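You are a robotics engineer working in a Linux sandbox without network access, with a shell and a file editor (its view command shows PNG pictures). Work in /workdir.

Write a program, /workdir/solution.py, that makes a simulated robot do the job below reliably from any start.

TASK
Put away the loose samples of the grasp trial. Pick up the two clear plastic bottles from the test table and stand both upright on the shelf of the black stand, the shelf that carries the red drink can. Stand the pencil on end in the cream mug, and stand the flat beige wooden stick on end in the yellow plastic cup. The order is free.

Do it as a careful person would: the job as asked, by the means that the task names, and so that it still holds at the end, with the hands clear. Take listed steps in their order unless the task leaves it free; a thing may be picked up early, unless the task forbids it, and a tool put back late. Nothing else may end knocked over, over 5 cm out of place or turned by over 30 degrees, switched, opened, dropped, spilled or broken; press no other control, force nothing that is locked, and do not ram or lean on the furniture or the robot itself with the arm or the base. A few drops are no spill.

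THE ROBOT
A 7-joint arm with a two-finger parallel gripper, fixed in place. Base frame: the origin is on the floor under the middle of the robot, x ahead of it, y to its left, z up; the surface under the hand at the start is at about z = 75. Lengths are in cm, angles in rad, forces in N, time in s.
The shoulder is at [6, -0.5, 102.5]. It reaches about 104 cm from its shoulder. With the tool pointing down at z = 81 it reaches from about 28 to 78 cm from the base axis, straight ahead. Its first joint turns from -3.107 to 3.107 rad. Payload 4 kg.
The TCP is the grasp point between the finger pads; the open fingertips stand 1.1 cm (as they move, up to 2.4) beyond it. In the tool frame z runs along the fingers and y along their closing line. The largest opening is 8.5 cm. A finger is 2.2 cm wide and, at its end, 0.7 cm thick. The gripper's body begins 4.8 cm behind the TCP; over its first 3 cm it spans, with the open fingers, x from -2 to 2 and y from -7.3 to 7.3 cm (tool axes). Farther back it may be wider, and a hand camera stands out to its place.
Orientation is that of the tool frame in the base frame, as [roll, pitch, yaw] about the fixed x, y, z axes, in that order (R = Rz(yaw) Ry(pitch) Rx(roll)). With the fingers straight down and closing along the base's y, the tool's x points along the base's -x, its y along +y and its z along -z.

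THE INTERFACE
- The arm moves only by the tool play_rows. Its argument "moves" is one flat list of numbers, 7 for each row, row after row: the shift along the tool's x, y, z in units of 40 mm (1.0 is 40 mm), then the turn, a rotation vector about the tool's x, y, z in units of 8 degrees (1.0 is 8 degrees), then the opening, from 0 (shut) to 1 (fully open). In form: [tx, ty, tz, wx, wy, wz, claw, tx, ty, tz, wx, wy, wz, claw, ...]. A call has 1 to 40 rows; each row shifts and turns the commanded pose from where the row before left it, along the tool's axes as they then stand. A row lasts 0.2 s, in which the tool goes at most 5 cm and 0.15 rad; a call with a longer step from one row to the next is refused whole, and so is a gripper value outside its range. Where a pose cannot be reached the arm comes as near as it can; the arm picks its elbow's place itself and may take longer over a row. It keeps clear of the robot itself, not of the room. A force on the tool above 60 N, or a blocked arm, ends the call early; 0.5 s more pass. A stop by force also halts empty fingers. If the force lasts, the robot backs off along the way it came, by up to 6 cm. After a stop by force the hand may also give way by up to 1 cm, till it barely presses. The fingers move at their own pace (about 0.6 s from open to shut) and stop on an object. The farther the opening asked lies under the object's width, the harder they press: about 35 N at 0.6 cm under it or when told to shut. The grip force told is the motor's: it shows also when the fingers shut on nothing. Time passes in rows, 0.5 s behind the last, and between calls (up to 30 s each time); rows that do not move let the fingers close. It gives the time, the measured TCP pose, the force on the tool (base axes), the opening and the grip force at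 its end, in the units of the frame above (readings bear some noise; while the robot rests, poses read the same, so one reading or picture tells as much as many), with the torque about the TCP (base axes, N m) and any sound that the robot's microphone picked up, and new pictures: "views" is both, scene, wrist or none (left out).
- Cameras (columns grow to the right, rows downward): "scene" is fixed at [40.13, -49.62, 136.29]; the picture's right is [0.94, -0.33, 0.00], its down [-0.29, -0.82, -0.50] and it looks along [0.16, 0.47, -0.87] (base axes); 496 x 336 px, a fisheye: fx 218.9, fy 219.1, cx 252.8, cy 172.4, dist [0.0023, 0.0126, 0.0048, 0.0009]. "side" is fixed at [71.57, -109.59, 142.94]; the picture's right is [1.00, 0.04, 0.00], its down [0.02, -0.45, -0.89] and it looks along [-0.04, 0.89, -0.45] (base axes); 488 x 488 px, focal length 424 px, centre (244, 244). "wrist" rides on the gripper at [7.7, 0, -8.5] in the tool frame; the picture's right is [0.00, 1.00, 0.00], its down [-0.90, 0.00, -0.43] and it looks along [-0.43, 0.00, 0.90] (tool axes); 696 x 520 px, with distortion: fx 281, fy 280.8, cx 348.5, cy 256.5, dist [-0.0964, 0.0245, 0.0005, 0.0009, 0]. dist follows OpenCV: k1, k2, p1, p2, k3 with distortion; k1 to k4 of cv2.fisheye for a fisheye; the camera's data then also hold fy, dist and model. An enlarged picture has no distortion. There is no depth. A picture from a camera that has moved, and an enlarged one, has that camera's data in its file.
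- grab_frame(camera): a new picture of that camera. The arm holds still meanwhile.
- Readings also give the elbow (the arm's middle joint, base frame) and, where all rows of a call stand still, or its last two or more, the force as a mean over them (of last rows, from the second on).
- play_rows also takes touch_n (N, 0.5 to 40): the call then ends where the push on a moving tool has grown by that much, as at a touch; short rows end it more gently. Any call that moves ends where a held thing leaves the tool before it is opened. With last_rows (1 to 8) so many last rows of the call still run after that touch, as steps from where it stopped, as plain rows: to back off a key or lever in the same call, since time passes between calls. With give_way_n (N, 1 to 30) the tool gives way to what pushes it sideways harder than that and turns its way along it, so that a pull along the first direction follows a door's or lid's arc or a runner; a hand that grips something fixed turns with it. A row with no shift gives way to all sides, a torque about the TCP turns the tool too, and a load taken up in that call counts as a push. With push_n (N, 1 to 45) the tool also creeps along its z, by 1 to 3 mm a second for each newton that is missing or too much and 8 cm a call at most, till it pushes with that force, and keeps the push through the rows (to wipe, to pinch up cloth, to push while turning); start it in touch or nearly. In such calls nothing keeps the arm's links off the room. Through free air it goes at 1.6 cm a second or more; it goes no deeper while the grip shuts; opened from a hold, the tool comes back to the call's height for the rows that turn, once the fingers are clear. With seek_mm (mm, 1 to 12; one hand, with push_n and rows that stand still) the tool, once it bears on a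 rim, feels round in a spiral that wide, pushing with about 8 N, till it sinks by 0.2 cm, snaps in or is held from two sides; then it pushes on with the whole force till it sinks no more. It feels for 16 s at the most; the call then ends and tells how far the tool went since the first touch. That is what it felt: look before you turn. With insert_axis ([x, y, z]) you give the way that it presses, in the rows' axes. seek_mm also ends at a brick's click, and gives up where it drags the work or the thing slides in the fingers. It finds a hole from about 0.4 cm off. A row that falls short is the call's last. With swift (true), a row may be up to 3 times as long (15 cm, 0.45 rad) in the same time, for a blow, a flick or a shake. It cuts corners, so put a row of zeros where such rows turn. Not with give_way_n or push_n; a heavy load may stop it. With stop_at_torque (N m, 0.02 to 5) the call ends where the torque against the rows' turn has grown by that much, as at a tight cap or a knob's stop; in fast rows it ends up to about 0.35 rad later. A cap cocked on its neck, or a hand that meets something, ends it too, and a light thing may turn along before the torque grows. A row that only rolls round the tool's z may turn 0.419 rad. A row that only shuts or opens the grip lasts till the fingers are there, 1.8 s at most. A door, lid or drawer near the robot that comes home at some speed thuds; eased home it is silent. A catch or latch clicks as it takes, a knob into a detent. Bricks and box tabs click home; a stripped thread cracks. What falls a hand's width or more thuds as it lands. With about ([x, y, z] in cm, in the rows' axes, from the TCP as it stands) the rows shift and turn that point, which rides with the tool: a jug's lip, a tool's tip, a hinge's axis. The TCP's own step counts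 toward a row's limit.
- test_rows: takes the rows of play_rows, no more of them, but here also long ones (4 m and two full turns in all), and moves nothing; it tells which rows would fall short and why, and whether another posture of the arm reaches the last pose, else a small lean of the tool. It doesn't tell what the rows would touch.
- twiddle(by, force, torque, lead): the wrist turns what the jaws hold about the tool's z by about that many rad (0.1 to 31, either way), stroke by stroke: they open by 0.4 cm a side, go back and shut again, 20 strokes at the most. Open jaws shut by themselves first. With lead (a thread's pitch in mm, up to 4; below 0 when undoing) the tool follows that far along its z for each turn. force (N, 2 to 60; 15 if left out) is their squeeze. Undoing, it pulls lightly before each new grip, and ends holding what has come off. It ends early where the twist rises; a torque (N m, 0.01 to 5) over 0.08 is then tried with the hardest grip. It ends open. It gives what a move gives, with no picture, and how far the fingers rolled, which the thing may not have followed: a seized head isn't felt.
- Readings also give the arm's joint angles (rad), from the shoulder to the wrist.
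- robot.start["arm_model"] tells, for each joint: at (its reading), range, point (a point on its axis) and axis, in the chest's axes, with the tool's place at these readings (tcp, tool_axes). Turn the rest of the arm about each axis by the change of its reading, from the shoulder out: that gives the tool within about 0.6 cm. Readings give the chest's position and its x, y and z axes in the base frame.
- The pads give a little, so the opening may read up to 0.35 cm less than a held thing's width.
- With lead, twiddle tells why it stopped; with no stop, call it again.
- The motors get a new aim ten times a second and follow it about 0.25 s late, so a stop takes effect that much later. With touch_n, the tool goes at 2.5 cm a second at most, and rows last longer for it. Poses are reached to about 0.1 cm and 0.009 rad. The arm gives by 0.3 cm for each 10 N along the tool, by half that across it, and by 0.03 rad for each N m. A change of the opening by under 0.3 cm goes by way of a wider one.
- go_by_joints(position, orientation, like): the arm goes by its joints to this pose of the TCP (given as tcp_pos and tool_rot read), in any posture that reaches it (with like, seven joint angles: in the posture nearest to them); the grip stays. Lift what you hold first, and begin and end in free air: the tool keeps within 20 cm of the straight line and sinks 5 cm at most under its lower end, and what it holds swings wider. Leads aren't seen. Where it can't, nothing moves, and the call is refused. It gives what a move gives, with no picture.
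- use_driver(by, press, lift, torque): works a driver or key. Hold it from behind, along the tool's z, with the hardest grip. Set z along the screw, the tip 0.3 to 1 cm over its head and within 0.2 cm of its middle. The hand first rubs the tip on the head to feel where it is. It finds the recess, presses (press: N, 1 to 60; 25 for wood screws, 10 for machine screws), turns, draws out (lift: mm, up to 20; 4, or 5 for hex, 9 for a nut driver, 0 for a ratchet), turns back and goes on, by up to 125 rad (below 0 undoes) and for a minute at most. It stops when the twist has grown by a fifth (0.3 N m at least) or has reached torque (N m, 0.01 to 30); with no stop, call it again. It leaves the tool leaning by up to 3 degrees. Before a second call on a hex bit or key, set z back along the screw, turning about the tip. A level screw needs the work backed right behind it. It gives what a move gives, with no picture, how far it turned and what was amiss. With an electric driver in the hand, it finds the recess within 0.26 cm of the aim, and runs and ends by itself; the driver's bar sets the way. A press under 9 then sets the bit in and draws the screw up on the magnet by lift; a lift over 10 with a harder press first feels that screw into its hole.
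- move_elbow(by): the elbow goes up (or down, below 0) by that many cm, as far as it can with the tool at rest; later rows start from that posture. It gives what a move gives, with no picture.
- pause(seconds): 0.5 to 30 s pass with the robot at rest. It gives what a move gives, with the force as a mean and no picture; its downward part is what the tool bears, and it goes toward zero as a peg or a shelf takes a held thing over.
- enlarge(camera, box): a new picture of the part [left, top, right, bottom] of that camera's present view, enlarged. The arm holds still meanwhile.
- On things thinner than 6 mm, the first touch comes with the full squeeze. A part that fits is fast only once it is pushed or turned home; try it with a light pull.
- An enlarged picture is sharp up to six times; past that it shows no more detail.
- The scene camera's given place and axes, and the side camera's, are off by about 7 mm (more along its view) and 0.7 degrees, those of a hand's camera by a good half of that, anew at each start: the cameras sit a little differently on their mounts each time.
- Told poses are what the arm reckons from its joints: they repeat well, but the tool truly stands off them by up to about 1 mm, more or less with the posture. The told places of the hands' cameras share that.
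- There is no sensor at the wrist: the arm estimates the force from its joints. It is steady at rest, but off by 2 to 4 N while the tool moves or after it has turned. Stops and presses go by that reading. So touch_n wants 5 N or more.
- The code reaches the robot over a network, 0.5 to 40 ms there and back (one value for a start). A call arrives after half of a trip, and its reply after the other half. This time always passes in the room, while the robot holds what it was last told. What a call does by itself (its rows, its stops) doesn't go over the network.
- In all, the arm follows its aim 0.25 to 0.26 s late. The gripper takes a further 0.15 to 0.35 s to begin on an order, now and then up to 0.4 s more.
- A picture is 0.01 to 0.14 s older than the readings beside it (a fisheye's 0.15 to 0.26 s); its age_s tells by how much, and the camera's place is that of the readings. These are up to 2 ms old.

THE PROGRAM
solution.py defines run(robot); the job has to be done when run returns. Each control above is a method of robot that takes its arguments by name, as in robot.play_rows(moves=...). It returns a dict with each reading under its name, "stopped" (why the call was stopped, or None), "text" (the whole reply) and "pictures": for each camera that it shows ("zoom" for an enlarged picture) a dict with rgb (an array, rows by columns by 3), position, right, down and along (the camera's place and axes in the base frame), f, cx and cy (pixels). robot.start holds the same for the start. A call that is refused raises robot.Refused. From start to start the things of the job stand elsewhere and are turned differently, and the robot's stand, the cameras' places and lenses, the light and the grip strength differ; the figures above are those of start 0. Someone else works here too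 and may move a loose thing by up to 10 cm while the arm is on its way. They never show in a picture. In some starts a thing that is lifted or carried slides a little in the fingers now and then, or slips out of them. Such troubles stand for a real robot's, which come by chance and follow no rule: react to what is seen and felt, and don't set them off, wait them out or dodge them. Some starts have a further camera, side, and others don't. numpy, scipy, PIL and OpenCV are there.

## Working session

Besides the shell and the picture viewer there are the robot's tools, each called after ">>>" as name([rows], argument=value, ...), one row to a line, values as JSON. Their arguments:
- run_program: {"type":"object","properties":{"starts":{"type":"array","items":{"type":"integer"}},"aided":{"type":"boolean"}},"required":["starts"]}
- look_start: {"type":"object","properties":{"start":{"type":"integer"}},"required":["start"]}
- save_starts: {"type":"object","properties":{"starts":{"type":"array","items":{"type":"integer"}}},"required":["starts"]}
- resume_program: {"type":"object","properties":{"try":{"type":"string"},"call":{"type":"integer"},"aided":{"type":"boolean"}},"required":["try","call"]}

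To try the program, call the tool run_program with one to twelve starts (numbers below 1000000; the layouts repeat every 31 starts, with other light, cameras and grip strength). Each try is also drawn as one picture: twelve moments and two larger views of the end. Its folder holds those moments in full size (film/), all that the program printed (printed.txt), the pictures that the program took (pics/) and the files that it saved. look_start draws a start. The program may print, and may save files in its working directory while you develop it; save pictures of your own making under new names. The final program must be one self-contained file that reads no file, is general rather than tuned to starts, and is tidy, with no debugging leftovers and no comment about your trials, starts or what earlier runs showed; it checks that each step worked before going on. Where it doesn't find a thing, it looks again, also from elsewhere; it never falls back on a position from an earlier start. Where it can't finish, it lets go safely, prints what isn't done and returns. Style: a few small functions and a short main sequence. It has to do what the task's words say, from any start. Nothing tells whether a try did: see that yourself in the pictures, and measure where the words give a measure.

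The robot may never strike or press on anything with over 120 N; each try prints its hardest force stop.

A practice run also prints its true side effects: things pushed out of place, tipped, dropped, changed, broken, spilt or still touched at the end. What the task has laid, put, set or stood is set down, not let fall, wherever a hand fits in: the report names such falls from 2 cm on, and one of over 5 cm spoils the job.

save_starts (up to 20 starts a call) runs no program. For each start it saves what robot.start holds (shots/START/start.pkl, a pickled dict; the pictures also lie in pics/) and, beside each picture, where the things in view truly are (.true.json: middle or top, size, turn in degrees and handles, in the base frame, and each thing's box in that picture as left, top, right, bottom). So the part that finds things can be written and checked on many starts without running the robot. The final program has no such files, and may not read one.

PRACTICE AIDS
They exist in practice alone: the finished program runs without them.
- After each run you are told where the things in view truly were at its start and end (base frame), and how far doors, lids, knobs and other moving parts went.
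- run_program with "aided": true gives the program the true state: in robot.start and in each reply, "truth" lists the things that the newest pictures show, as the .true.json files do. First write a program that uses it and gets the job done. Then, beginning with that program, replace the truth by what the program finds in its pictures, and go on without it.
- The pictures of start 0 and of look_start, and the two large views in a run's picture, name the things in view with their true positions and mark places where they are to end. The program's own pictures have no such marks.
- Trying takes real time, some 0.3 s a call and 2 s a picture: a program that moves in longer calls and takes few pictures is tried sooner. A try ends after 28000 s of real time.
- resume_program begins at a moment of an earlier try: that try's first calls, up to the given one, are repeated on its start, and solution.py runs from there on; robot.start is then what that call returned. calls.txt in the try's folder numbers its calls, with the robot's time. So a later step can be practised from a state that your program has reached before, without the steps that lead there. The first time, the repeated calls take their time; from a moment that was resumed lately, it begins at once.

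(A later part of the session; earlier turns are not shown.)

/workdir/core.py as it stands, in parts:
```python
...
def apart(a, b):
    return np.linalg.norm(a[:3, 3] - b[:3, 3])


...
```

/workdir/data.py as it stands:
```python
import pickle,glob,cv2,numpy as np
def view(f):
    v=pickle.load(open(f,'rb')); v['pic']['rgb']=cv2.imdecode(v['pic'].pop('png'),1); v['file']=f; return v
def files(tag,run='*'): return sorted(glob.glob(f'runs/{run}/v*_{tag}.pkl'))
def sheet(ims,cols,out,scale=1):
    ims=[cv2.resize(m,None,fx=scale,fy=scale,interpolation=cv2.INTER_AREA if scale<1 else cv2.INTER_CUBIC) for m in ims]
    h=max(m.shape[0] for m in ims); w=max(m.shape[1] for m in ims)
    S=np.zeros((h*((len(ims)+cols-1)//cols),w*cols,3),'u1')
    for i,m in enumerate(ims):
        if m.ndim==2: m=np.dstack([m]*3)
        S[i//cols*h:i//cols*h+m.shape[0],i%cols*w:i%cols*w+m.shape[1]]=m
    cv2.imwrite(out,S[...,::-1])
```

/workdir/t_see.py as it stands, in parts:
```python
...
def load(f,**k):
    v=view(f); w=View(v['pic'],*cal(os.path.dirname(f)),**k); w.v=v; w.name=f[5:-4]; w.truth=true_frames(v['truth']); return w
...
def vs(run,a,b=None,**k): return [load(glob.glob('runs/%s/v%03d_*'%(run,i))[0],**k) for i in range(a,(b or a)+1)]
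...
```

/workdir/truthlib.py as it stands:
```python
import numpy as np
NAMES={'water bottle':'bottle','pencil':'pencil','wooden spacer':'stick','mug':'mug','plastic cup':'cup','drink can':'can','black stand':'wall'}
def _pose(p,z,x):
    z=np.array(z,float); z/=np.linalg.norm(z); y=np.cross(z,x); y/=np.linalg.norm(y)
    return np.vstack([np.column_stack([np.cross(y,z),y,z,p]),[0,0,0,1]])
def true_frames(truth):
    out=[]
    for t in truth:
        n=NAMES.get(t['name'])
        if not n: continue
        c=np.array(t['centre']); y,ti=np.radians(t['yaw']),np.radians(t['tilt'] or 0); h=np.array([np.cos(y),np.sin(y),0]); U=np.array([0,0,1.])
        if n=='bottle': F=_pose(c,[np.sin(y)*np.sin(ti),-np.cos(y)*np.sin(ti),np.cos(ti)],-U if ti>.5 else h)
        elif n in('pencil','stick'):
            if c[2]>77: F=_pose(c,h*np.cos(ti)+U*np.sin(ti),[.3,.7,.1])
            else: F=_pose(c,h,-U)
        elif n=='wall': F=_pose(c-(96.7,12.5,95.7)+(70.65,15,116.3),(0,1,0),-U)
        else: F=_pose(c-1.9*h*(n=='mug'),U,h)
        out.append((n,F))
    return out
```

>>> run_program(starts=[28,6,8,9,11,12,13,14,15,17,18,19], aided=true)

```text
start 28: the program ran to its end; ended at 463 s after 223 calls; force stops 0; side effects: none; picture: runs/013_start28/film.png
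truly, at the start (base frame, cm): water bottle middle [69.4, -34.9, 78.1], turned -121.0 degrees; black stand shelf top [96.8, 14.8, 100.6], turned -90.0 degrees; water bottle middle [83.1, -19.7, 78.1], turned -21.0 degrees; pencil middle [33.7, -7.9, 75.5], turned 64.0 degrees; mug middle [41.6, 27.3, 79.7], turned -159.0 degrees; black stand middle [96.7, 12.5, 95.7], turned -90.0 degrees; wooden spacer middle [43.8, -24.2, 75.9], turned -98.0 degrees; plastic cup middle [63.1, 7.8, 80.0], turned -173.0 degrees
truly, at the end (base frame, cm): water bottle middle [95.1, 4.5, 110.7], turned 145.0 degrees; black stand shelf top [96.8, 14.8, 100.6], turned -90.0 degrees; water bottle middle [81.2, 4.9, 110.7], turned 90.0 degrees; pencil middle [43.0, 29.4, 82.3], turned 99.0 degrees; mug middle [41.6, 27.3, 79.7], turned -159.0 degrees; black stand middle [96.7, 12.5, 95.7], turned -90.0 degrees; wooden spacer middle [62.9, 8.0, 82.7], turned 133.0 degrees; plastic cup middle [63.1, 7.8, 80.0], turned -173.0 degrees
truly, parts that move: remote dimmer button slides from 0 (shut) to 1 (open) mm: -0 at the start, -0 to -0 on the way, -0 at the end; rail carriage slides from 0 (shut) to 90 (open) mm: 0 at the start, 0 to 0 on the way, 0 at the end
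Setback with the pencil: the fingers did not shut on it.
Setback with the stick: something is in the way.
All samples are put away.

start 6: the program ran to its end; ended at 433 s after 208 calls; force stops 0; side effects: can was pushed out of place; picture: runs/013_start6/film.png
truly, at the start (base frame, cm): water bottle middle [69.4, -34.9, 78.1], turned -121.0 degrees; black stand shelf top [96.7, 14.8, 100.6], turned -90.0 degrees; water bottle middle [83.1, -19.7, 78.1], turned -21.0 degrees; pencil middle [29.4, 0.7, 75.5], turned 7.0 degrees; mug middle [38.1, 10.2, 79.7], turned -91.0 degrees; black stand middle [96.7, 12.5, 95.7], turned -90.0 degrees; wooden spacer middle [31.8, -10.5, 75.9], turned -150.0 degrees; plastic cup middle [59.2, 10.2, 80.0], turned 43.0 degrees
truly, at the end (base frame, cm): water bottle middle [97.6, 6.7, 110.7], turned 139.0 degrees; black stand shelf top [96.7, 14.8, 100.6], turned -90.0 degrees; water bottle middle [83.5, 4.4, 110.7], turned -5.0 degrees; pencil middle [38.7, 10.7, 82.3], turned -66.0 degrees; mug middle [38.1, 10.2, 79.7], turned -91.0 degrees; black stand middle [96.7, 12.5, 95.7], turned -90.0 degrees; wooden spacer middle [59.7, 11.2, 82.7], turned -121.0 degrees; plastic cup middle [59.2, 10.2, 80.0], turned 43.0 degrees
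truly, parts that move: remote dimmer button slides from 0 (shut) to 1 (open) mm: -0 at the start, -0 to -0 on the way, -0 at the end
All samples are put away.

start 8: the program ran to its end; ended at 362 s after 175 calls; force stops 0; side effects: none; picture: runs/013_start8/film.png
truly, at the start (base frame, cm): water bottle middle [69.4, -39.9, 78.1], turned -121.0 degrees; black stand shelf top [96.8, 9.8, 100.6], turned -90.0 degrees; water bottle middle [83.1, -24.7, 78.1], turned -21.0 degrees; pencil middle [45.2, 17.5, 75.5], turned -41.0 degrees; mug middle [59.6, 22.0, 79.7], turned 125.0 degrees; black stand middle [96.7, 7.5, 95.7], turned -90.0 degrees; wooden spacer middle [39.6, -48.9, 75.9], turned -92.0 degrees; plastic cup middle [64.0, 3.9, 80.0], turned 132.0 degrees
truly, at the end (base frame, cm): water bottle middle [95.3, -0.2, 110.7], turned 145.0 degrees; black stand shelf top [96.8, 9.8, 100.6], turned -90.0 degrees; water bottle middle [81.0, 0.0, 110.7], turned 85.0 degrees; pencil middle [60.9, 21.9, 82.2], turned -114.0 degrees; mug middle [59.6, 22.0, 79.7], turned 125.0 degrees; black stand middle [96.7, 7.5, 95.7], turned -90.0 degrees; wooden spacer middle [64.4, 3.7, 82.7], turned 153.0 degrees; plastic cup middle [64.0, 3.9, 80.0], turned 132.0 degrees; bottle cap middle [81.0, 0.0, 120.6], turned 85.0 degrees
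truly, parts that move: rail carriage slides from 0 (shut) to 90 (open) mm: 0 at the start, 0 to 0 on the way, 0 at the end
All samples are put away.

start 9: the program ran to its end; ended at 413 s after 200 calls; force stops 0; side effects: none; picture: runs/013_start9/film.png
truly, at the start (base frame, cm): water bottle middle [69.4, -39.9, 78.1], turned -121.0 degrees; black stand shelf top [96.8, 9.8, 100.6], turned -90.0 degrees; water bottle middle [83.1, -24.7, 78.1], turned -21.0 degrees; pencil middle [42.7, -15.0, 75.5], turned 111.0 degrees; mug middle [57.5, 27.1, 79.7], turned -47.0 degrees; black stand middle [96.7, 7.5, 95.7], turned -90.0 degrees; wooden spacer middle [40.0, -33.6, 75.9], turned -65.0 degrees; plastic cup middle [51.1, 4.9, 80.0], turned 37.0 degrees
truly, at the end (base frame, cm): water bottle middle [95.0, -0.1, 110.7], turned 145.0 degrees; black stand shelf top [96.8, 9.8, 100.6], turned -90.0 degrees; water bottle middle [81.1, -0.1, 110.7], turned 86.0 degrees; pencil middle [57.6, 27.8, 82.2], turned 163.0 degrees; mug middle [57.5, 27.1, 79.7], turned -47.0 degrees; black stand middle [96.7, 7.5, 95.7], turned -90.0 degrees; wooden spacer middle [51.1, 5.0, 82.7], turned 134.0 degrees; plastic cup middle [51.1, 4.9, 80.0], turned 37.0 degrees; bottle cap middle [81.1, -0.1, 120.6], turned 86.0 degrees
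truly, parts that move: turntable run button slides from 0 (shut) to 2 (open) mm: -0 at the start, -0 to -0 on the way, -0 at the end; rail carriage slides from 0 (shut) to 90 (open) mm: 0 at the start, 0 to 0 on the way, 0 at the end
Setback with the stick: it has moved.
All samples are put away.

start 11: the program ran to its end; ended at 418 s after 200 calls; force stops 0; side effects: none; picture: runs/013_start11/film.png
truly, at the start (base frame, cm): water bottle middle [69.4, -34.9, 78.1], turned -121.0 degrees; black stand shelf top [96.8, 14.8, 100.6], turned -90.0 degrees; water bottle middle [83.1, -19.7, 78.1], turned -21.0 degrees; pencil middle [31.1, -2.9, 75.5], turned 173.0 degrees; mug middle [33.0, 20.0, 79.7], turned 141.0 degrees; black stand middle [96.7, 12.5, 95.7], turned -90.0 degrees; wooden spacer middle [26.1, -12.2, 75.9], turned 165.0 degrees; plastic cup middle [64.1, 8.4, 80.0], turned 72.0 degrees
truly, at the end (base frame, cm): water bottle middle [95.2, 5.0, 110.7], turned 145.0 degrees; black stand shelf top [96.8, 14.8, 100.6], turned -90.0 degrees; water bottle middle [81.1, 4.9, 110.7], turned 90.0 degrees; pencil middle [33.9, 20.2, 82.2], turned -62.0 degrees; mug middle [33.0, 20.0, 79.7], turned 141.0 degrees; black stand middle [96.7, 12.5, 95.7], turned -90.0 degrees; wooden spacer middle [64.3, 8.4, 82.7], turned 161.0 degrees; plastic cup middle [64.1, 8.4, 80.0], turned 72.0 degrees
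truly, parts that move: remote dimmer button slides from 0 (shut) to 1 (open) mm: -0 at the start, -0 to -0 on the way, -0 at the end
Setback with the stick: the arm stopped on its way: the held thing left the tool; the commanded pose is now the measured one.
All samples are put away.

start 12: the program ran to its end; ended at 434 s after 212 calls; force stops 0; side effects: can was pushed out of place; picture: runs/013_start12/film.png
truly, at the start (base frame, cm): water bottle middle [69.4, -39.9, 78.1], turned -121.0 degrees; black stand shelf top [96.7, 9.8, 100.6], turned -90.0 degrees; water bottle middle [83.1, -24.7, 78.1], turned -21.0 degrees; pencil middle [30.4, -7.4, 75.5], turned 104.0 degrees; mug middle [41.2, 25.2, 79.7], turned -119.0 degrees; black stand middle [96.7, 7.5, 95.7], turned -90.0 degrees; wooden spacer middle [40.8, -29.6, 75.9], turned -128.0 degrees; plastic cup middle [62.6, 5.5, 80.0], turned -159.0 degrees
truly, at the end (base frame, cm): water bottle middle [95.2, -0.2, 110.7], turned 144.0 degrees; black stand shelf top [96.7, 9.8, 100.6], turned -90.0 degrees; water bottle middle [81.3, -0.5, 110.7], turned -36.0 degrees; pencil middle [41.5, 28.0, 82.2], turned -67.0 degrees; mug middle [41.2, 25.2, 79.7], turned -119.0 degrees; black stand middle [96.7, 7.5, 95.7], turned -90.0 degrees; wooden spacer middle [63.2, 5.2, 82.7], turned -27.0 degrees; plastic cup middle [62.6, 5.5, 80.0], turned -159.0 degrees; bottle cap middle [81.3, -0.5, 120.6], turned -36.0 degrees
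truly, parts that move: turntable run button slides from 0 (shut) to 2 (open) mm: -0 at the start, -0 to -0 on the way, -0 at the end; rail carriage slides from 0 (shut) to 90 (open) mm: 0 at the start, 0 to 0 on the way, 0 at the end
All samples are put away.

start 13: the program ran to its end; ended at 364 s after 170 calls; force stops 0; side effects: none; picture: runs/013_start13/film.png
truly, at the start (base frame, cm): water bottle middle [69.4, -54.9, 78.1], turned -121.0 degrees; black stand shelf top [96.7, -5.2, 100.6], turned -90.0 degrees; water bottle middle [83.1, -39.7, 78.1], turned -21.0 degrees; pencil middle [40.9, -26.5, 75.5], turned 150.0 degrees; mug middle [46.8, 4.9, 79.7], turned -30.0 degrees; black stand middle [96.7, -7.5, 95.7], turned -90.0 degrees; wooden spacer middle [27.3, -48.1, 75.9], turned -36.0 degrees; plastic cup middle [56.2, -11.6, 80.0], turned -13.0 degrees
truly, at the end (base frame, cm): water bottle middle [97.2, -15.0, 110.7], turned 115.0 degrees; black stand shelf top [96.7, -5.2, 100.6], turned -90.0 degrees; water bottle middle [81.2, -14.8, 110.7], turned 60.0 degrees; pencil middle [45.7, 7.1, 82.2], turned -97.0 degrees; mug middle [46.8, 4.9, 79.7], turned -30.0 degrees; black stand middle [96.7, -7.5, 95.7], turned -90.0 degrees; wooden spacer middle [56.5, -11.3, 82.7], turned -131.0 degrees; plastic cup middle [56.2, -11.6, 80.0], turned -13.0 degrees; bottle cap middle [81.2, -14.8, 120.6], turned 60.0 degrees
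All samples are put away.

start 14: the program ran to its end; ended at 376 s after 174 calls; force stops 0; side effects: none; picture: runs/013_start14/film.png
truly, at the start (base frame, cm): water bottle middle [69.4, -34.9, 78.1], turned -121.0 degrees; black stand shelf top [96.7, 14.8, 100.6], turned -90.0 degrees; water bottle middle [83.1, -19.7, 78.1], turned -21.0 degrees; pencil middle [48.7, 15.2, 75.5], turned 53.0 degrees; mug middle [31.0, 13.3, 79.7], turned 6.0 degrees; black stand middle [96.7, 12.5, 95.7], turned -90.0 degrees; wooden spacer middle [29.6, -31.6, 75.9], turned 156.0 degrees; plastic cup middle [62.3, 10.3, 80.0], turned 12.0 degrees
truly, at the end (base frame, cm): water bottle middle [95.1, 4.5, 110.7], turned 145.0 degrees; black stand shelf top [96.7, 14.8, 100.6], turned -90.0 degrees; water bottle middle [81.3, 4.6, 110.7], turned 90.0 degrees; pencil middle [28.7, 14.5, 82.3], turned 114.0 degrees; mug middle [31.0, 13.3, 79.7], turned 6.0 degrees; black stand middle [96.7, 12.5, 95.7], turned -90.0 degrees; wooden spacer middle [62.5, 10.2, 82.7], turned 153.0 degrees; plastic cup middle [62.3, 10.3, 80.0], turned 12.0 degrees
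truly, parts that move: remote dimmer button slides from 0 (shut) to 1 (open) mm: -0 at the start, -0 to -0 on the way, -0 at the end; rail carriage slides from 0 (shut) to 90 (open) mm: 0 at the start, 0 to 0 on the way, 0 at the end
All samples are put away.

start 15: the program ran to its end; ended at 397 s after 197 calls; force stops 0; side effects: none; picture: runs/013_start15/film.png
truly, at the start (base frame, cm): water bottle middle [69.4, -34.9, 78.1], turned -121.0 degrees; black stand shelf top [96.8, 14.8, 100.6], turned -90.0 degrees; water bottle middle [83.1, -19.7, 78.1], turned -21.0 degrees; pencil middle [27.8, -11.1, 75.5], turned 41.0 degrees; mug middle [29.0, 19.4, 79.7], turned -51.0 degrees; black stand middle [96.7, 12.5, 95.7], turned -90.0 degrees; wooden spacer middle [37.9, -34.8, 75.9], turned -91.0 degrees; plastic cup middle [55.6, 10.0, 80.0], turned -30.0 degrees
truly, at the end (base frame, cm): water bottle middle [95.1, 4.7, 110.7], turned 145.0 degrees; black stand shelf top [96.8, 14.8, 100.6], turned -90.0 degrees; water bottle middle [80.8, 4.9, 110.7], turned 89.0 degrees; pencil middle [26.9, 21.8, 82.3], turned 133.0 degrees; mug middle [29.0, 19.4, 79.7], turned -51.0 degrees; black stand middle [96.7, 12.5, 95.7], turned -90.0 degrees; wooden spacer middle [55.7, 10.2, 82.7], turned 72.0 degrees; plastic cup middle [55.6, 10.0, 80.0], turned -30.0 degrees
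truly, parts that move: remote power button slides from 0 (shut) to 1 (open) mm: -0 at the start, -0 to -0 on the way, -0 at the end; remote dimmer button slides from 0 (shut) to 1 (open) mm: -0 at the start, -0 to -0 on the way, -0 at the end; rail carriage slides from 0 (shut) to 90 (open) mm: 0 at the start, 0 to 0 on the way, 0 at the end
Setback with the stick: the fingers did not shut on it.
All samples are put away.

start 17: the program ran to its end; ended at 430 s after 203 calls; force stops 0; side effects: none; picture: runs/013_start17/film.png
truly, at the start (base frame, cm): water bottle middle [69.4, -44.9, 78.1], turned -121.0 degrees; black stand shelf top [96.8, 4.8, 100.6], turned -90.0 degrees; water bottle middle [83.1, -29.7, 78.1], turned -21.0 degrees; pencil middle [31.9, -11.7, 75.5], turned 105.0 degrees; mug middle [34.0, 25.1, 79.7], turned -131.0 degrees; black stand middle [96.7, 2.5, 95.7], turned -90.0 degrees; wooden spacer middle [22.7, -18.3, 75.9], turned -95.0 degrees; plastic cup middle [49.4, -1.6, 80.0], turned -170.0 degrees
truly, at the end (base frame, cm): water bottle middle [95.1, -5.2, 110.7], turned 136.0 degrees; black stand shelf top [96.8, 4.8, 100.6], turned -90.0 degrees; water bottle middle [81.3, -5.0, 110.7], turned 69.0 degrees; pencil middle [35.0, 27.9, 82.2], turned -66.0 degrees; mug middle [34.0, 25.1, 79.7], turned -131.0 degrees; black stand middle [96.7, 2.5, 95.7], turned -90.0 degrees; wooden spacer middle [49.5, -1.6, 82.7], turned -10.0 degrees; plastic cup middle [49.4, -1.6, 80.0], turned -170.0 degrees; bottle cap middle [81.3, -5.0, 120.6], turned 69.0 degrees
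truly, parts that move: turntable run button slides from 0 (shut) to 2 (open) mm: -0 at the start, -0 to -0 on the way, -0 at the end
Setback with the stick: the fingers did not shut on it.
All samples are put away.

start 18: the program ran to its end; ended at 428 s after 202 calls; force stops 0; side effects: none; picture: runs/013_start18/film.png
truly, at the start (base frame, cm): water bottle middle [69.4, -34.9, 78.1], turned -121.0 degrees; black stand shelf top [96.8, 14.8, 100.6], turned -90.0 degrees; water bottle middle [83.1, -19.7, 78.1], turned -21.0 degrees; pencil middle [43.8, 17.7, 75.5], turned 25.0 degrees; mug middle [57.9, 30.5, 79.7], turned 175.0 degrees; black stand middle [96.7, 12.5, 95.7], turned -90.0 degrees; wooden spacer middle [31.5, -20.7, 75.9], turned -50.0 degrees; plastic cup middle [56.5, 8.6, 80.0], turned -88.0 degrees
truly, at the end (base frame, cm): water bottle middle [95.0, 5.1, 110.7], turned 145.0 degrees; black stand shelf top [96.8, 14.8, 100.6], turned -90.0 degrees; water bottle middle [80.6, 5.1, 110.7], turned 90.0 degrees; pencil middle [61.1, 30.2, 82.2], turned 174.0 degrees; mug middle [57.9, 30.5, 79.7], turned 175.0 degrees; black stand middle [96.7, 12.5, 95.7], turned -90.0 degrees; wooden spacer middle [56.7, 9.0, 82.7], turned 67.0 degrees; plastic cup middle [56.5, 8.7, 80.0], turned -88.0 degrees
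truly, parts that move: remote power button slides from 0 (shut) to 1 (open) mm: -0 at the start, -0 to -0 on the way, -0 at the end; remote dimmer button slides from 0 (shut) to 1 (open) mm: -0 at the start, -0 to -0 on the way, -0 at the end; turntable run button slides from 0 (shut) to 2 (open) mm: -0 at the start, -0 to -0 on the way, -0 at the end; rail carriage slides from 0 (shut) to 90 (open) mm: 0 at the start, 0 to 0 on the way, 0 at the end
Setback with the stick: it slipped out of the fingers.
All samples are put away.

start 19: the program ran to its end; ended at 1246 s after 526 calls; force stops 0; side effects: none; picture: runs/013_start19/film.png
truly, at the start (base frame, cm): water bottle middle [74.4, -39.9, 78.1], turned -121.0 degrees; black stand shelf top [101.7, 9.8, 100.6], turned -90.0 degrees; water bottle middle [88.1, -24.7, 78.1], turned -21.0 degrees; pencil middle [31.1, 9.7, 75.5], turned 114.0 degrees; mug middle [32.5, 33.8, 79.7], turned 168.0 degrees; black stand middle [101.7, 7.5, 95.7], turned -90.0 degrees; wooden spacer middle [39.6, -19.8, 75.9], turned 80.0 degrees; plastic cup middle [56.6, 5.5, 80.0], turned -135.0 degrees
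truly, at the end (base frame, cm): water bottle middle [101.7, 7.6, 103.7], turned 112.0 degrees; black stand shelf top [101.7, 9.8, 100.6], turned -90.0 degrees; water bottle middle [99.9, 0.0, 110.7], turned 50.0 degrees; pencil middle [33.0, 35.9, 83.3], turned 123.0 degrees; mug middle [32.5, 33.8, 79.7], turned 168.0 degrees; black stand middle [101.7, 7.5, 95.7], turned -90.0 degrees; wooden spacer middle [57.2, 5.6, 82.7], turned -173.0 degrees; plastic cup middle [56.6, 5.5, 80.0], turned -135.0 degrees
truly, parts that move: turntable run button slides from 0 (shut) to 2 (open) mm: -0 at the start, -0 to -0 on the way, -0 at the end
Setback with the bottle: no clear posture of the arm reaches there.
Setback with the bottle: no clear posture of the arm reaches there.
Setback with the bottle: no clear posture of the arm reaches there.
Setback with the bottle: no clear posture of the arm reaches there.
Setback with the bottle: no clear posture of the arm reaches there.
Setback with the bottle: no clear posture of the arm reaches there.
Setback with the pencil: it slipped out of the fingers.
Setback with the pencil: the arm stopped on its way: the held thing left the tool; the commanded pose is now the measured one.
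Setback with the pencil: it slipped out of the fingers.
Setback with the pencil: it slipped out of the fingers.
Setback with the stick: it slipped out of the fingers.
Not done: a bottle does not stand on the shelf
```

```bash
cd /workdir; for s in 6 12 19; do echo "== $s"; grep -v stands_in runs/013_start$s/log.txt | sed 's/stand (array//; s/np.float64//' | cut -c1-330 | awk '$1<300' | head -24; done
```

```text
== 6
  49.2 SURVEY v9 9 True 24s ([70.31, -0.67]), (0.011)) | mug 0.91 [38.1 11.6 79.8] cup 0.92 [59.1  9.8 80. ] can 0.84 [ 87.8  12.8 106.7] | loose bottle 0.94 [ 70.  -35.3  78.1] bottle 0.88 [ 82.7 -20.7  78.1] pencil 0.95 [29.8  0.4 75.4] stick 0.95 [ 31.8 -10.7  75.9] | shelved []
  84.3 fit pick_up v10 bottle 0.94 d [ 0.    0.03 -0.07] 0.3 err [ 0.61 -0.46  0.  ] ang 0.3
  91.0 INHAND bottle [ 9.23 -0.06  2.57] 91
  91.0 shut 3.0 [ 61.2  -30.01  79.07] [ 0.16 -0.09 -0.98]
  91.0 fit pick_up v11 bottle 0.86 d [ 0.    0.05 -0.02] 1.5 err [ 0.01 -0.15 -0.1 ] ang 2.0
  92.0 SLID bottle [-0.43  0.01  1.98] tilt 85 tool z [ 0.15 -0.09 -0.99] tcp [ 61.18 -29.95  81.97]
 109.4 STOP play_rows stopped in row 18: the force on the tool changed b None [94.61, 4.1, 120.16]
 110.5 MOVED bottle [ 98.    7.  110.8] 139.0 2 [100.5, 121.1] tcp [ 94.61   4.09 120.14]
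 112.2 MOVED bottle [ 97.6   6.7 110.7] 139.0 0 [100.6, 120.9] tcp [ 88.63  -1.   121.56]
 135.1 SURVEY v17 5 True 11s ([70.31, -0.67]), (0.011)) | mug 0.85 [38.3 12.2 79.8] cup 0.88 [59.2  9.9 80. ] can 0.84 [ 87.9  12.8 106.7] | loose bottle 0.86 [ 82.6 -20.7  78.1] pencil 0.81 [29.4  0.6 75.4] stick 0.89 [ 31.9 -10.6  75.9] | shelved bottle 0.86 [ 96.4   5.1 110.8] []
 153.9 fit pick_up v18 bottle 0.92 d [ 0.    0.17 -0.45] 0.2 err [-0.23 -0.63  0.  ] ang 0.9
 161.5 INHAND bottle [9.47 0.04 2.52] 90
 161.5 shut 3.0 [ 79.51 -28.79  78.99] [ 0.29  0.08 -0.95]
 161.5 fit pick_up v19 bottle 0.93 d [0.   0.09 0.08] 0.0 err [ 0.02 -0.22 -0.1 ] ang 0.1
 164.4 SLID bottle [-1.3  -0.03  3.96] tilt 73 tool z [ 0.3   0.08 -0.95] tcp [ 76.24 -29.59  91.37]
 167.5 REFUSED go_by_joints it found no way there; nothing moved
 178.8 MOVED can [ 87.4  16.3 106.7] 165.0 0 [100.6, 112.8] tcp [ 80.82   3.66 124.94]
 184.9 STOP play_rows stopped in row 18: the force on the tool changed b None [80.75, 3.68, 119.94]
 186.0 STOP play_rows None thud, thud [80.73, 3.69, 119.86]
 186.0 MOVED bottle [80.2 -7.8 86. ] -43.0 157 [74.9, 97.1] tcp [ 80.73   3.69 119.86]
 187.7 STOP play_rows None thud [76.78, -3.16, 121.27]
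 187.7 MOVED bottle [ 79.3 -32.   78.2] 1.0 90 [74.3, 82.1] tcp [ 76.78  -3.16 121.27]
 212.6 SURVEY v25 5 True 11s ([70.31, -0.67]), (0.011)) | mug 0.85 [38.3 12.2 79.8] cup 0.89 [59.4  9.9 80. ] can 0.90 [ 87.5  15.9 106.7] | loose bottle 0.93 [ 79.  -31.4  78.1] pencil 0.82 [29.3  0.6 75.4] stick 0.89 [ 31.9 -10.5  75.9] | shelved bottle 0.86 [ 96.3   5.2 110.8] []
 237.2 fit pick_up v26 bottle 0.92 d [ 0.   -0.24 -0.08] 1.0 err [-0.03  0.49 -0.1 ] ang 0.9
== 12
  46.3 SURVEY v9 9 True 24s ([70.06, -5.17]), (0.004)) | mug 0.82 [42.2 26.7 79.8] cup 0.91 [62.8  5.5 80. ] can 0.87 [ 88.    8.3 106.7] | loose bottle 0.95 [ 69.9 -40.2  78.1] bottle 0.92 [ 82.8 -25.5  78.1] pencil 0.89 [30.3 -7.5 75.4] stick 0.88 [ 40.8 -29.7  75.9] | shelved []
  83.1 fit pick_up v10 bottle 0.96 d [0.   0.18 0.24] 0.7 err [ 0.24 -0.36  0.  ] ang 0.1
  91.1 INHAND bottle [ 9.79 -0.09  1.44] 91
  91.1 shut 3.0 [ 60.87 -35.06  79.04] [ 0.05 -0.03 -1.  ]
  91.1 fit pick_up v11 bottle 0.95 d [ 0.   -0.02  0.14] 0.9 err [-0.51  0.22 -0.1 ] ang 1.0
 109.9 STOP play_rows stopped in row 16: the force on the tool changed b None [94.26, -0.62, 120.6]
 136.2 SURVEY v17 5 True 11s ([70.06, -5.17]), (0.004)) | mug 0.82 [42.1 26.7 79.8] cup 0.90 [62.9  5.6 80. ] can 0.86 [ 87.9   8.3 106.7] | loose bottle 0.88 [ 82.8 -25.4  78.1] pencil 0.82 [30.5 -7.5 75.4] stick 0.87 [ 40.8 -29.6  75.9] | shelved bottle 0.84 [ 94.1  -1.  110.8] []
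 154.1 fit pick_up v18 bottle 0.94 d [ 0.   -0.03  0.25] 0.4 err [-0.37 -0.91  0.  ] ang 0.9
 161.1 INHAND bottle [9.88 0.03 2.69] 90
 161.1 shut 3.0 [ 79.35 -34.15  79.03] [ 0.38  0.05 -0.92]
 161.1 fit pick_up v19 bottle 0.91 d [0.   0.11 0.18] 0.8 err [-0.24 -0.6  -0.1 ] ang 0.7
 164.1 SLID bottle [-1.18  0.14  3.68] tilt 74 tool z [ 0.38  0.05 -0.93] tcp [ 75.18 -34.67  91.19]
 167.2 REFUSED go_by_joints it found no way there; nothing moved
 179.3 MOVED can [ 87.4  11.  106.7] 164.0 0 [100.6, 112.8] tcp [ 80.6   -0.89 124.92]
 186.2 STOP play_rows stopped in row 16: the force on the tool changed b None [80.52, -0.96, 120.55]
 187.3 STOP play_rows None thud [80.58, -0.91, 120.53]
 187.3 MOVED bottle [81.2 -9.7 97.6] -44.0 162 [86.9, 108.2] tcp [ 80.58  -0.91 120.53]
 189.0 STOP play_rows None thud, thud [76.64, -7.65, 121.94]
 189.0 MOVED bottle [ 86.3 -30.1  78.2] 27.0 90 [74.2, 82.1] tcp [ 76.64  -7.65 121.94]
 213.5 SURVEY v25 5 True 11s ([70.06, -5.17]), (0.004)) | mug 0.83 [42.2 26.7 79.8] cup 0.90 [62.9  5.7 80. ] can 0.91 [ 87.7  11.4 106.7] | loose bottle 0.93 [ 86.  -29.4  78.1] pencil 0.82 [30.5 -7.6 75.4] stick 0.87 [ 40.8 -29.7  75.9] | shelved bottle 0.85 [ 94.1  -0.9 110.8] []
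 236.0 fit pick_up v26 bottle 0.96 d [0.   0.18 0.04] 0.2 err [-0.48  0.7  -0.1 ] ang 0.4
 244.1 INHAND bottle [ 9.72 -0.15  2.54] 90
 244.1 shut 3.04 [ 81.57 -21.27  78.99] [ 0.23 -0.08 -0.97]
 244.1 fit pick_up v27 bottle 0.99 d [0.   0.03 0.11] 1.3 err [-0.33  0.34 -0.1 ] ang 0.9
== 19
  45.5 SURVEY v9 9 True 22s ([75.35, -5.18]), (0.008)) | mug 0.81 [34.6 33.4 79.8] cup 0.93 [56.7  5.3 80. ] can 0.87 [ 93.1   8.3 106.7] | loose bottle 0.92 [ 75.2 -40.1  78.1] bottle 0.92 [ 88.1 -25.4  78.1] pencil 0.88 [31.5  9.5 75.4] stick 0.92 [ 39.8 -19.9  75.9] | shelved []
  78.8 fit pick_up v10 bottle 0.97 d [-0.    0.05  0.2 ] 0.3 err [ 0.59 -0.19  0.  ] ang 0.3
  86.5 INHAND bottle [9.5  0.1  1.51] 91
  86.5 shut 3.04 [ 66.29 -34.81  79.09] [ 0.05 -0.04 -1.  ]
  86.5 fit pick_up v11 bottle 0.92 d [-0.   -0.05 -0.  ] 0.6 err [ 0.03  0.22 -0.1 ] ang 1.6
  89.4 SLID bottle [-0.84 -0.24  4.08] tilt 72 tool z [ 0.04 -0.02 -1.  ] tcp [ 65.8  -34.5   92.06]
  92.5 REFUSED go_by_joints it found no way there; nothing moved
  96.8 REFUSED go_by_joints it found no way there; nothing moved
 105.4 STOP play_rows stopped in row 18: the force on the tool changed b None [99.49, -0.47, 119.85]
 106.5 STOP play_rows None thud [99.6, -0.51, 119.76]
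 106.5 MOVED bottle [101.8   0.9 104.7] 119.0 84 [99.7, 109.7] tcp [ 99.6   -0.51 119.76]
 108.2 MOVED bottle [102.1   1.  103.8] 117.0 90 [99.8, 107.7] tcp [ 92.69  -4.45 120.29]
 133.1 SURVEY v17 5 False 12s ([75.35, -5.18]), (0.008)) | mug 0.81 [34.5 33.3 79.8] cup 0.92 [56.8  5.5 80. ] can 0.85 [ 93.1   8.3 106.7] | loose bottle 0.88 [ 88.  -25.3  78.1] pencil 0.84 [31.4  9.7 75.4] stick 0.87 [ 39.8 -19.7  75.9] | shelved []
 168.9 SURVEY v21 9 False 19s ([75.35, -5.18]), (0.008)) | mug 0.81 [34.5 33.3 79.8] cup 0.93 [56.7  5.4 80. ] can 0.85 [ 93.1   8.1 106.7] | loose bottle 0.92 [ 88.  -25.4  78.1] pencil 0.88 [31.4  9.6 75.4] stick 0.93 [ 39.7 -19.9  75.9] | shelved []
 202.1 fit pick_up v22 bottle 0.96 d [ 0.   -0.07  0.11] 0.9 err [-0.24 -0.81  0.  ] ang 0.0
 209.1 INHAND bottle [9.61 0.11 0.15] 91
 209.1 shut 3.04 [ 84.35 -33.48  78.94] [ 0.37 -0.22 -0.9 ]
 209.1 fit pick_up v23 bottle 0.89 d [0.   0.16 0.01] 0.5 err [ 0.06 -0.23 -0.1 ] ang 1.8
 212.1 REFUSED go_by_joints it found no way there; nothing moved
 226.4 MOVED bottle [101.8   7.1 103.7] 115.0 90 [99.8, 107.6] tcp [ 99.5   -0.42 124.69]
 226.4 MOVED can [ 92.6   8.4 106.7] -162.0 0 [100.6, 112.8] tcp [ 99.5   -0.42 124.69]
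 227.2 MOVED bottle [101.7   7.6 103.7] 112.0 90 [99.8, 107.6] tcp [ 99.54  -0.46 123.22]
 227.2 MOVED can [ 92.3   9.  106.7] -157.0 0 [100.6, 112.8] tcp [ 99.54  -0.46 123.22]
 231.8 STOP play_rows stopped in row 15: the force on the tool changed b None [99.57, -0.44, 120.32]
```

View /workdir/runs/013_start6/film.png

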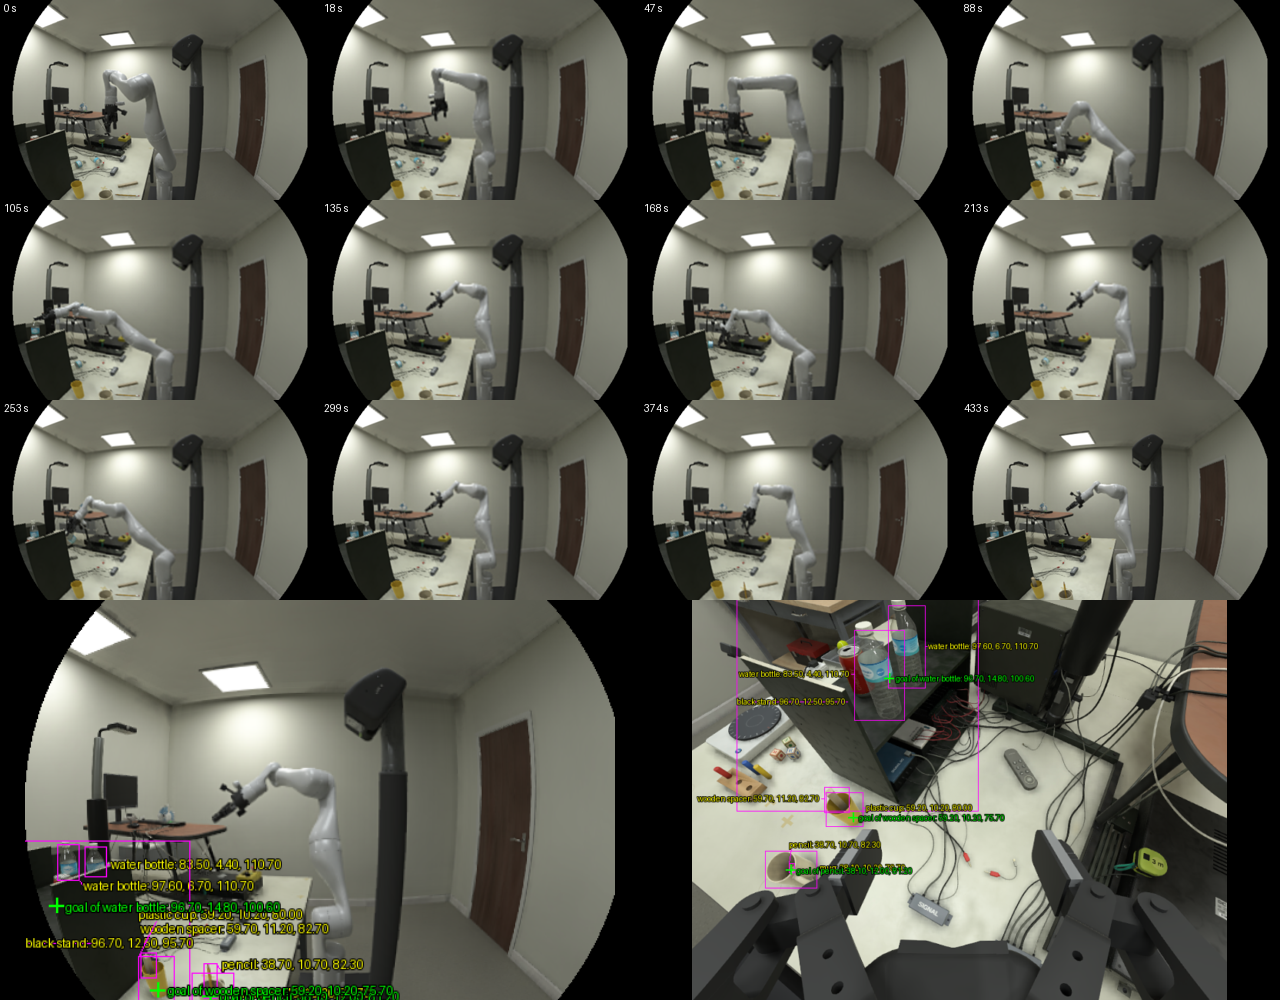

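```bash
cd /workdir && for d in runs/013_*; do echo "== $d"; grep -E "SLID|INHAND bottle|SETBACK (it sl|the arm)" $d/log.txt | cut -c1-120 | sed 's/tool z.*tcp/tcp/; s/the commanded.*//'; done; grep -c "" runs/013_start6/calls.txt; sed -n 35,42p runs/013_start6/calls.txt | cut -c1-300
```

```text
== runs/013_start11
  88.9 INHAND bottle [ 9.31 -0.06  2.62] 91
 160.5 INHAND bottle [9.58 0.05 2.58] 90
 313.8 SETBACK the arm stopped on its way: the held thing left the tool; 
 388.7 SLID stick [0.35 0.14 0.19] tilt 90 tcp [62.94  6.76 90.88]
== runs/013_start12
  91.1 INHAND bottle [ 9.79 -0.09  1.44] 91
 161.1 INHAND bottle [9.88 0.03 2.69] 90
 164.1 SLID bottle [-1.18  0.14  3.68] tilt 74 tcp [ 75.18 -34.67  91.19]
 244.1 INHAND bottle [ 9.72 -0.15  2.54] 90
== runs/013_start13
  88.1 INHAND bottle [9.25 0.   3.94] 91
 161.0 INHAND bottle [9.57 0.06 1.44] 90
== runs/013_start14
  90.3 INHAND bottle [ 9.38 -0.15  2.58] 91
 164.7 INHAND bottle [ 9.73 -0.02  2.68] 91
== runs/013_start15
  83.1 INHAND bottle [ 9.25 -0.03  2.6 ] 91
 152.2 INHAND bottle [9.18 0.2  2.59] 90
== runs/013_start17
  95.4 INHAND bottle [ 9.47 -0.01  2.46] 90
 169.8 INHAND bottle [9.49 0.07 2.72] 90
== runs/013_start18
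  91.0 INHAND bottle [9.64 0.06 2.62] 91
 164.3 INHAND bottle [9.52 0.19 2.61] 91
 316.0 SLID stick [-1.6   0.36  2.61] tilt 0 tcp [ 35.08 -25.22  80.76]
 317.2 SETBACK it slipped out of the fingers
== runs/013_start19
  86.5 INHAND bottle [9.5  0.1  1.51] 91
  89.4 SLID bottle [-0.84 -0.24  4.08] tilt 72 tcp [ 65.8  -34.5   92.06]
 209.1 INHAND bottle [9.61 0.11 0.15] 91
 733.1 SETBACK it slipped out of the fingers
 790.8 SETBACK the arm stopped on its way: the held thing left the tool; 
 841.5 SETBACK it slipped out of the fingers
 931.4 SETBACK it slipped out of the fingers
1023.7 SLID pencil [-0.18 -0.05  0.26] tilt 38 tcp [33.16 16.93 95.79]
1116.0 SETBACK it slipped out of the fingers
== runs/013_start28
  88.0 INHAND bottle [ 9.33 -0.09  2.53] 91
 158.9 INHAND bottle [9.45 0.09 2.69] 90
== runs/013_start6
  91.0 INHAND bottle [ 9.23 -0.06  2.57] 91
  92.0 SLID bottle [-0.43  0.01  1.98] tilt 85 tcp [ 61.18 -29.95  81.97]
 161.5 INHAND bottle [9.47 0.04 2.52] 90
 164.4 SLID bottle [-1.3  -0.03  3.96] tilt 73 tcp [ 76.24 -29.59  91.37]
 245.4 INHAND bottle [ 9.39 -0.12  2.47] 90
 395.4 SLID stick [-0.16 -0.06  0.32] tilt 41 tcp [45.97 -4.76 93.34]
 400.7 SLID stick [-0.15 -0.07  0.65] tilt 96 tcp [ 58.95   8.06 100.52]
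== runs/013_start8
  86.5 INHAND bottle [ 9.45 -0.02  1.42] 91
 157.1 INHAND bottle [9.56 0.11 2.57] 90
== runs/013_start9
  89.2 INHAND bottle [ 9.72 -0.01  1.38] 91
 159.5 INHAND bottle [9.65 0.11 2.74] 90
207
35 93.9 s play_rows
36 97.3 s go_by_joints
37 99.8 s go_by_joints
38 103.3 s go_by_joints
39 103.4 s grab_frame
40 104.3 s play_rows
41 105.2 s play_rows
42 109.4 s play_rows
```

```bash
cd /workdir && cat > t1.py <<'E'
from t_see import *
ws=vs('013_start6',11,12)+vs('013_start6',19,20)+vs('013_start19',11,12)+vs('013_start14',11,12)
sheet([w.v['pic']['rgb'][:400,148:548] for w in ws],4,'pics/a.png')
E
python3 t1.py
```

```text
(no output)
```

View /workdir/pics/a.png

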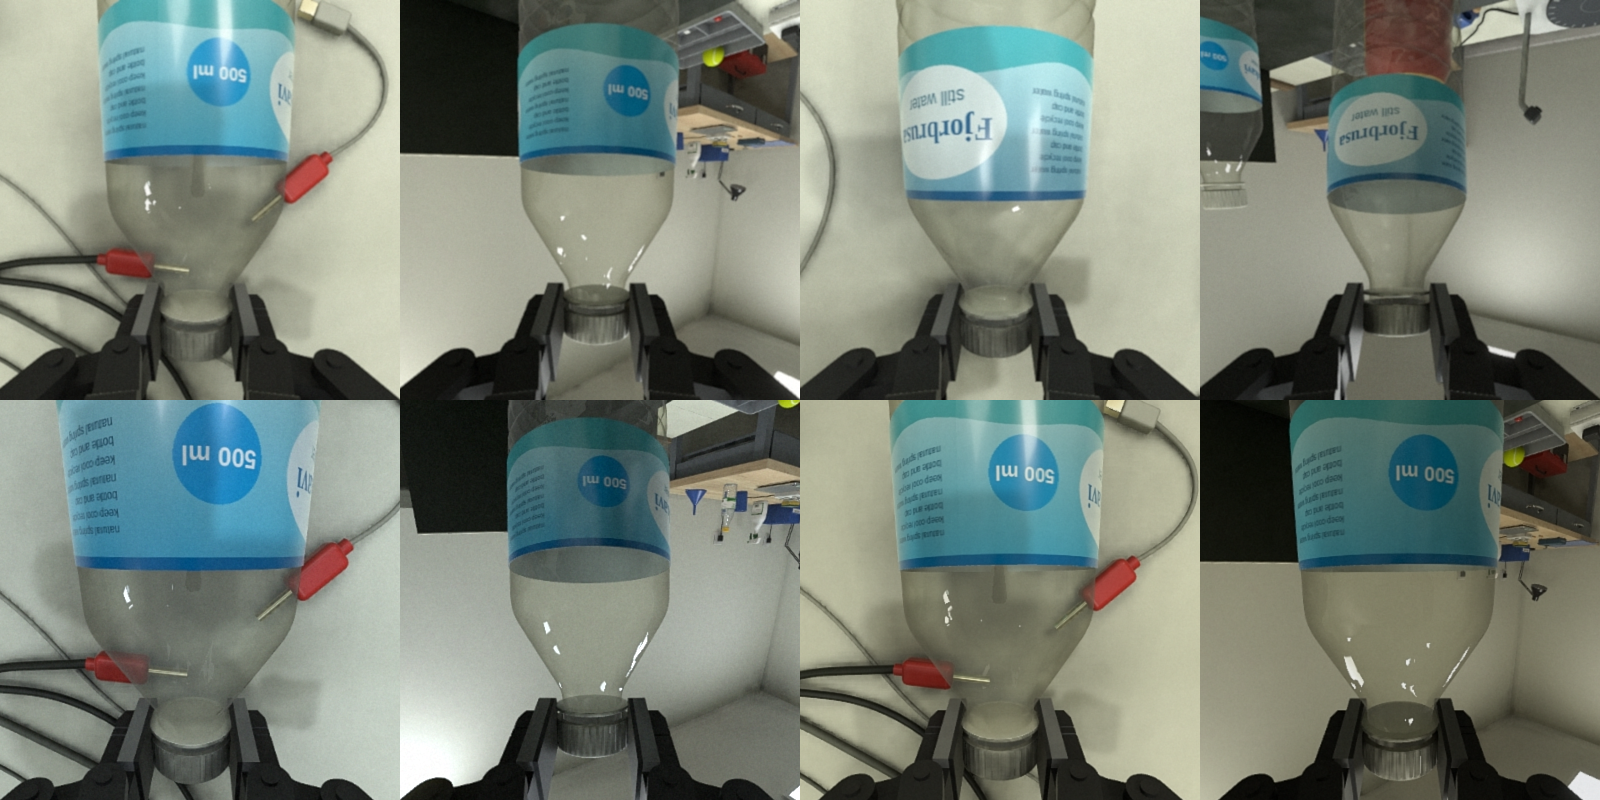

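```bash
cd /workdir && cat > t_hand.py <<'E'
from t_see import *
def pairs(runs='01[2-9]_*'):
    for d in sorted(glob.glob('runs/'+runs)):
        fs=sorted(glob.glob(d+'/v*.pkl'))
        for a,b in zip(fs,fs[1:]):
            if 'pick_up' in a and 'carry' in b:
                A,B=load(a),load(b)
                n,F=min([(n,F) for n,F in A.truth if n in('bottle','pencil','stick')],key=lambda x:apart(x[1],A.v['tool']))
                G=min([G for m,G in B.truth if m==n],key=lambda G:apart(G,B.v['tool']))
                yield n,A,B,F,G
if __name__=='__main__':
    P=list(pairs()); pickle.dump([(n,A.v['file'],B.v['file'],F,G) for n,A,B,F,G in P],open('pairs.pkl','wb'))
    ims=[]
    for k in 'pencil','stick':
        for n,A,B,F,G in [p for p in P if p[0]==k][2:10]: ims+=[w.v['pic']['rgb'][:400,248:448] for w in(A,B)]
    sheet(ims,8,'pics/a.png')
E
python3 t_hand.py
```

```text
(no output)
```

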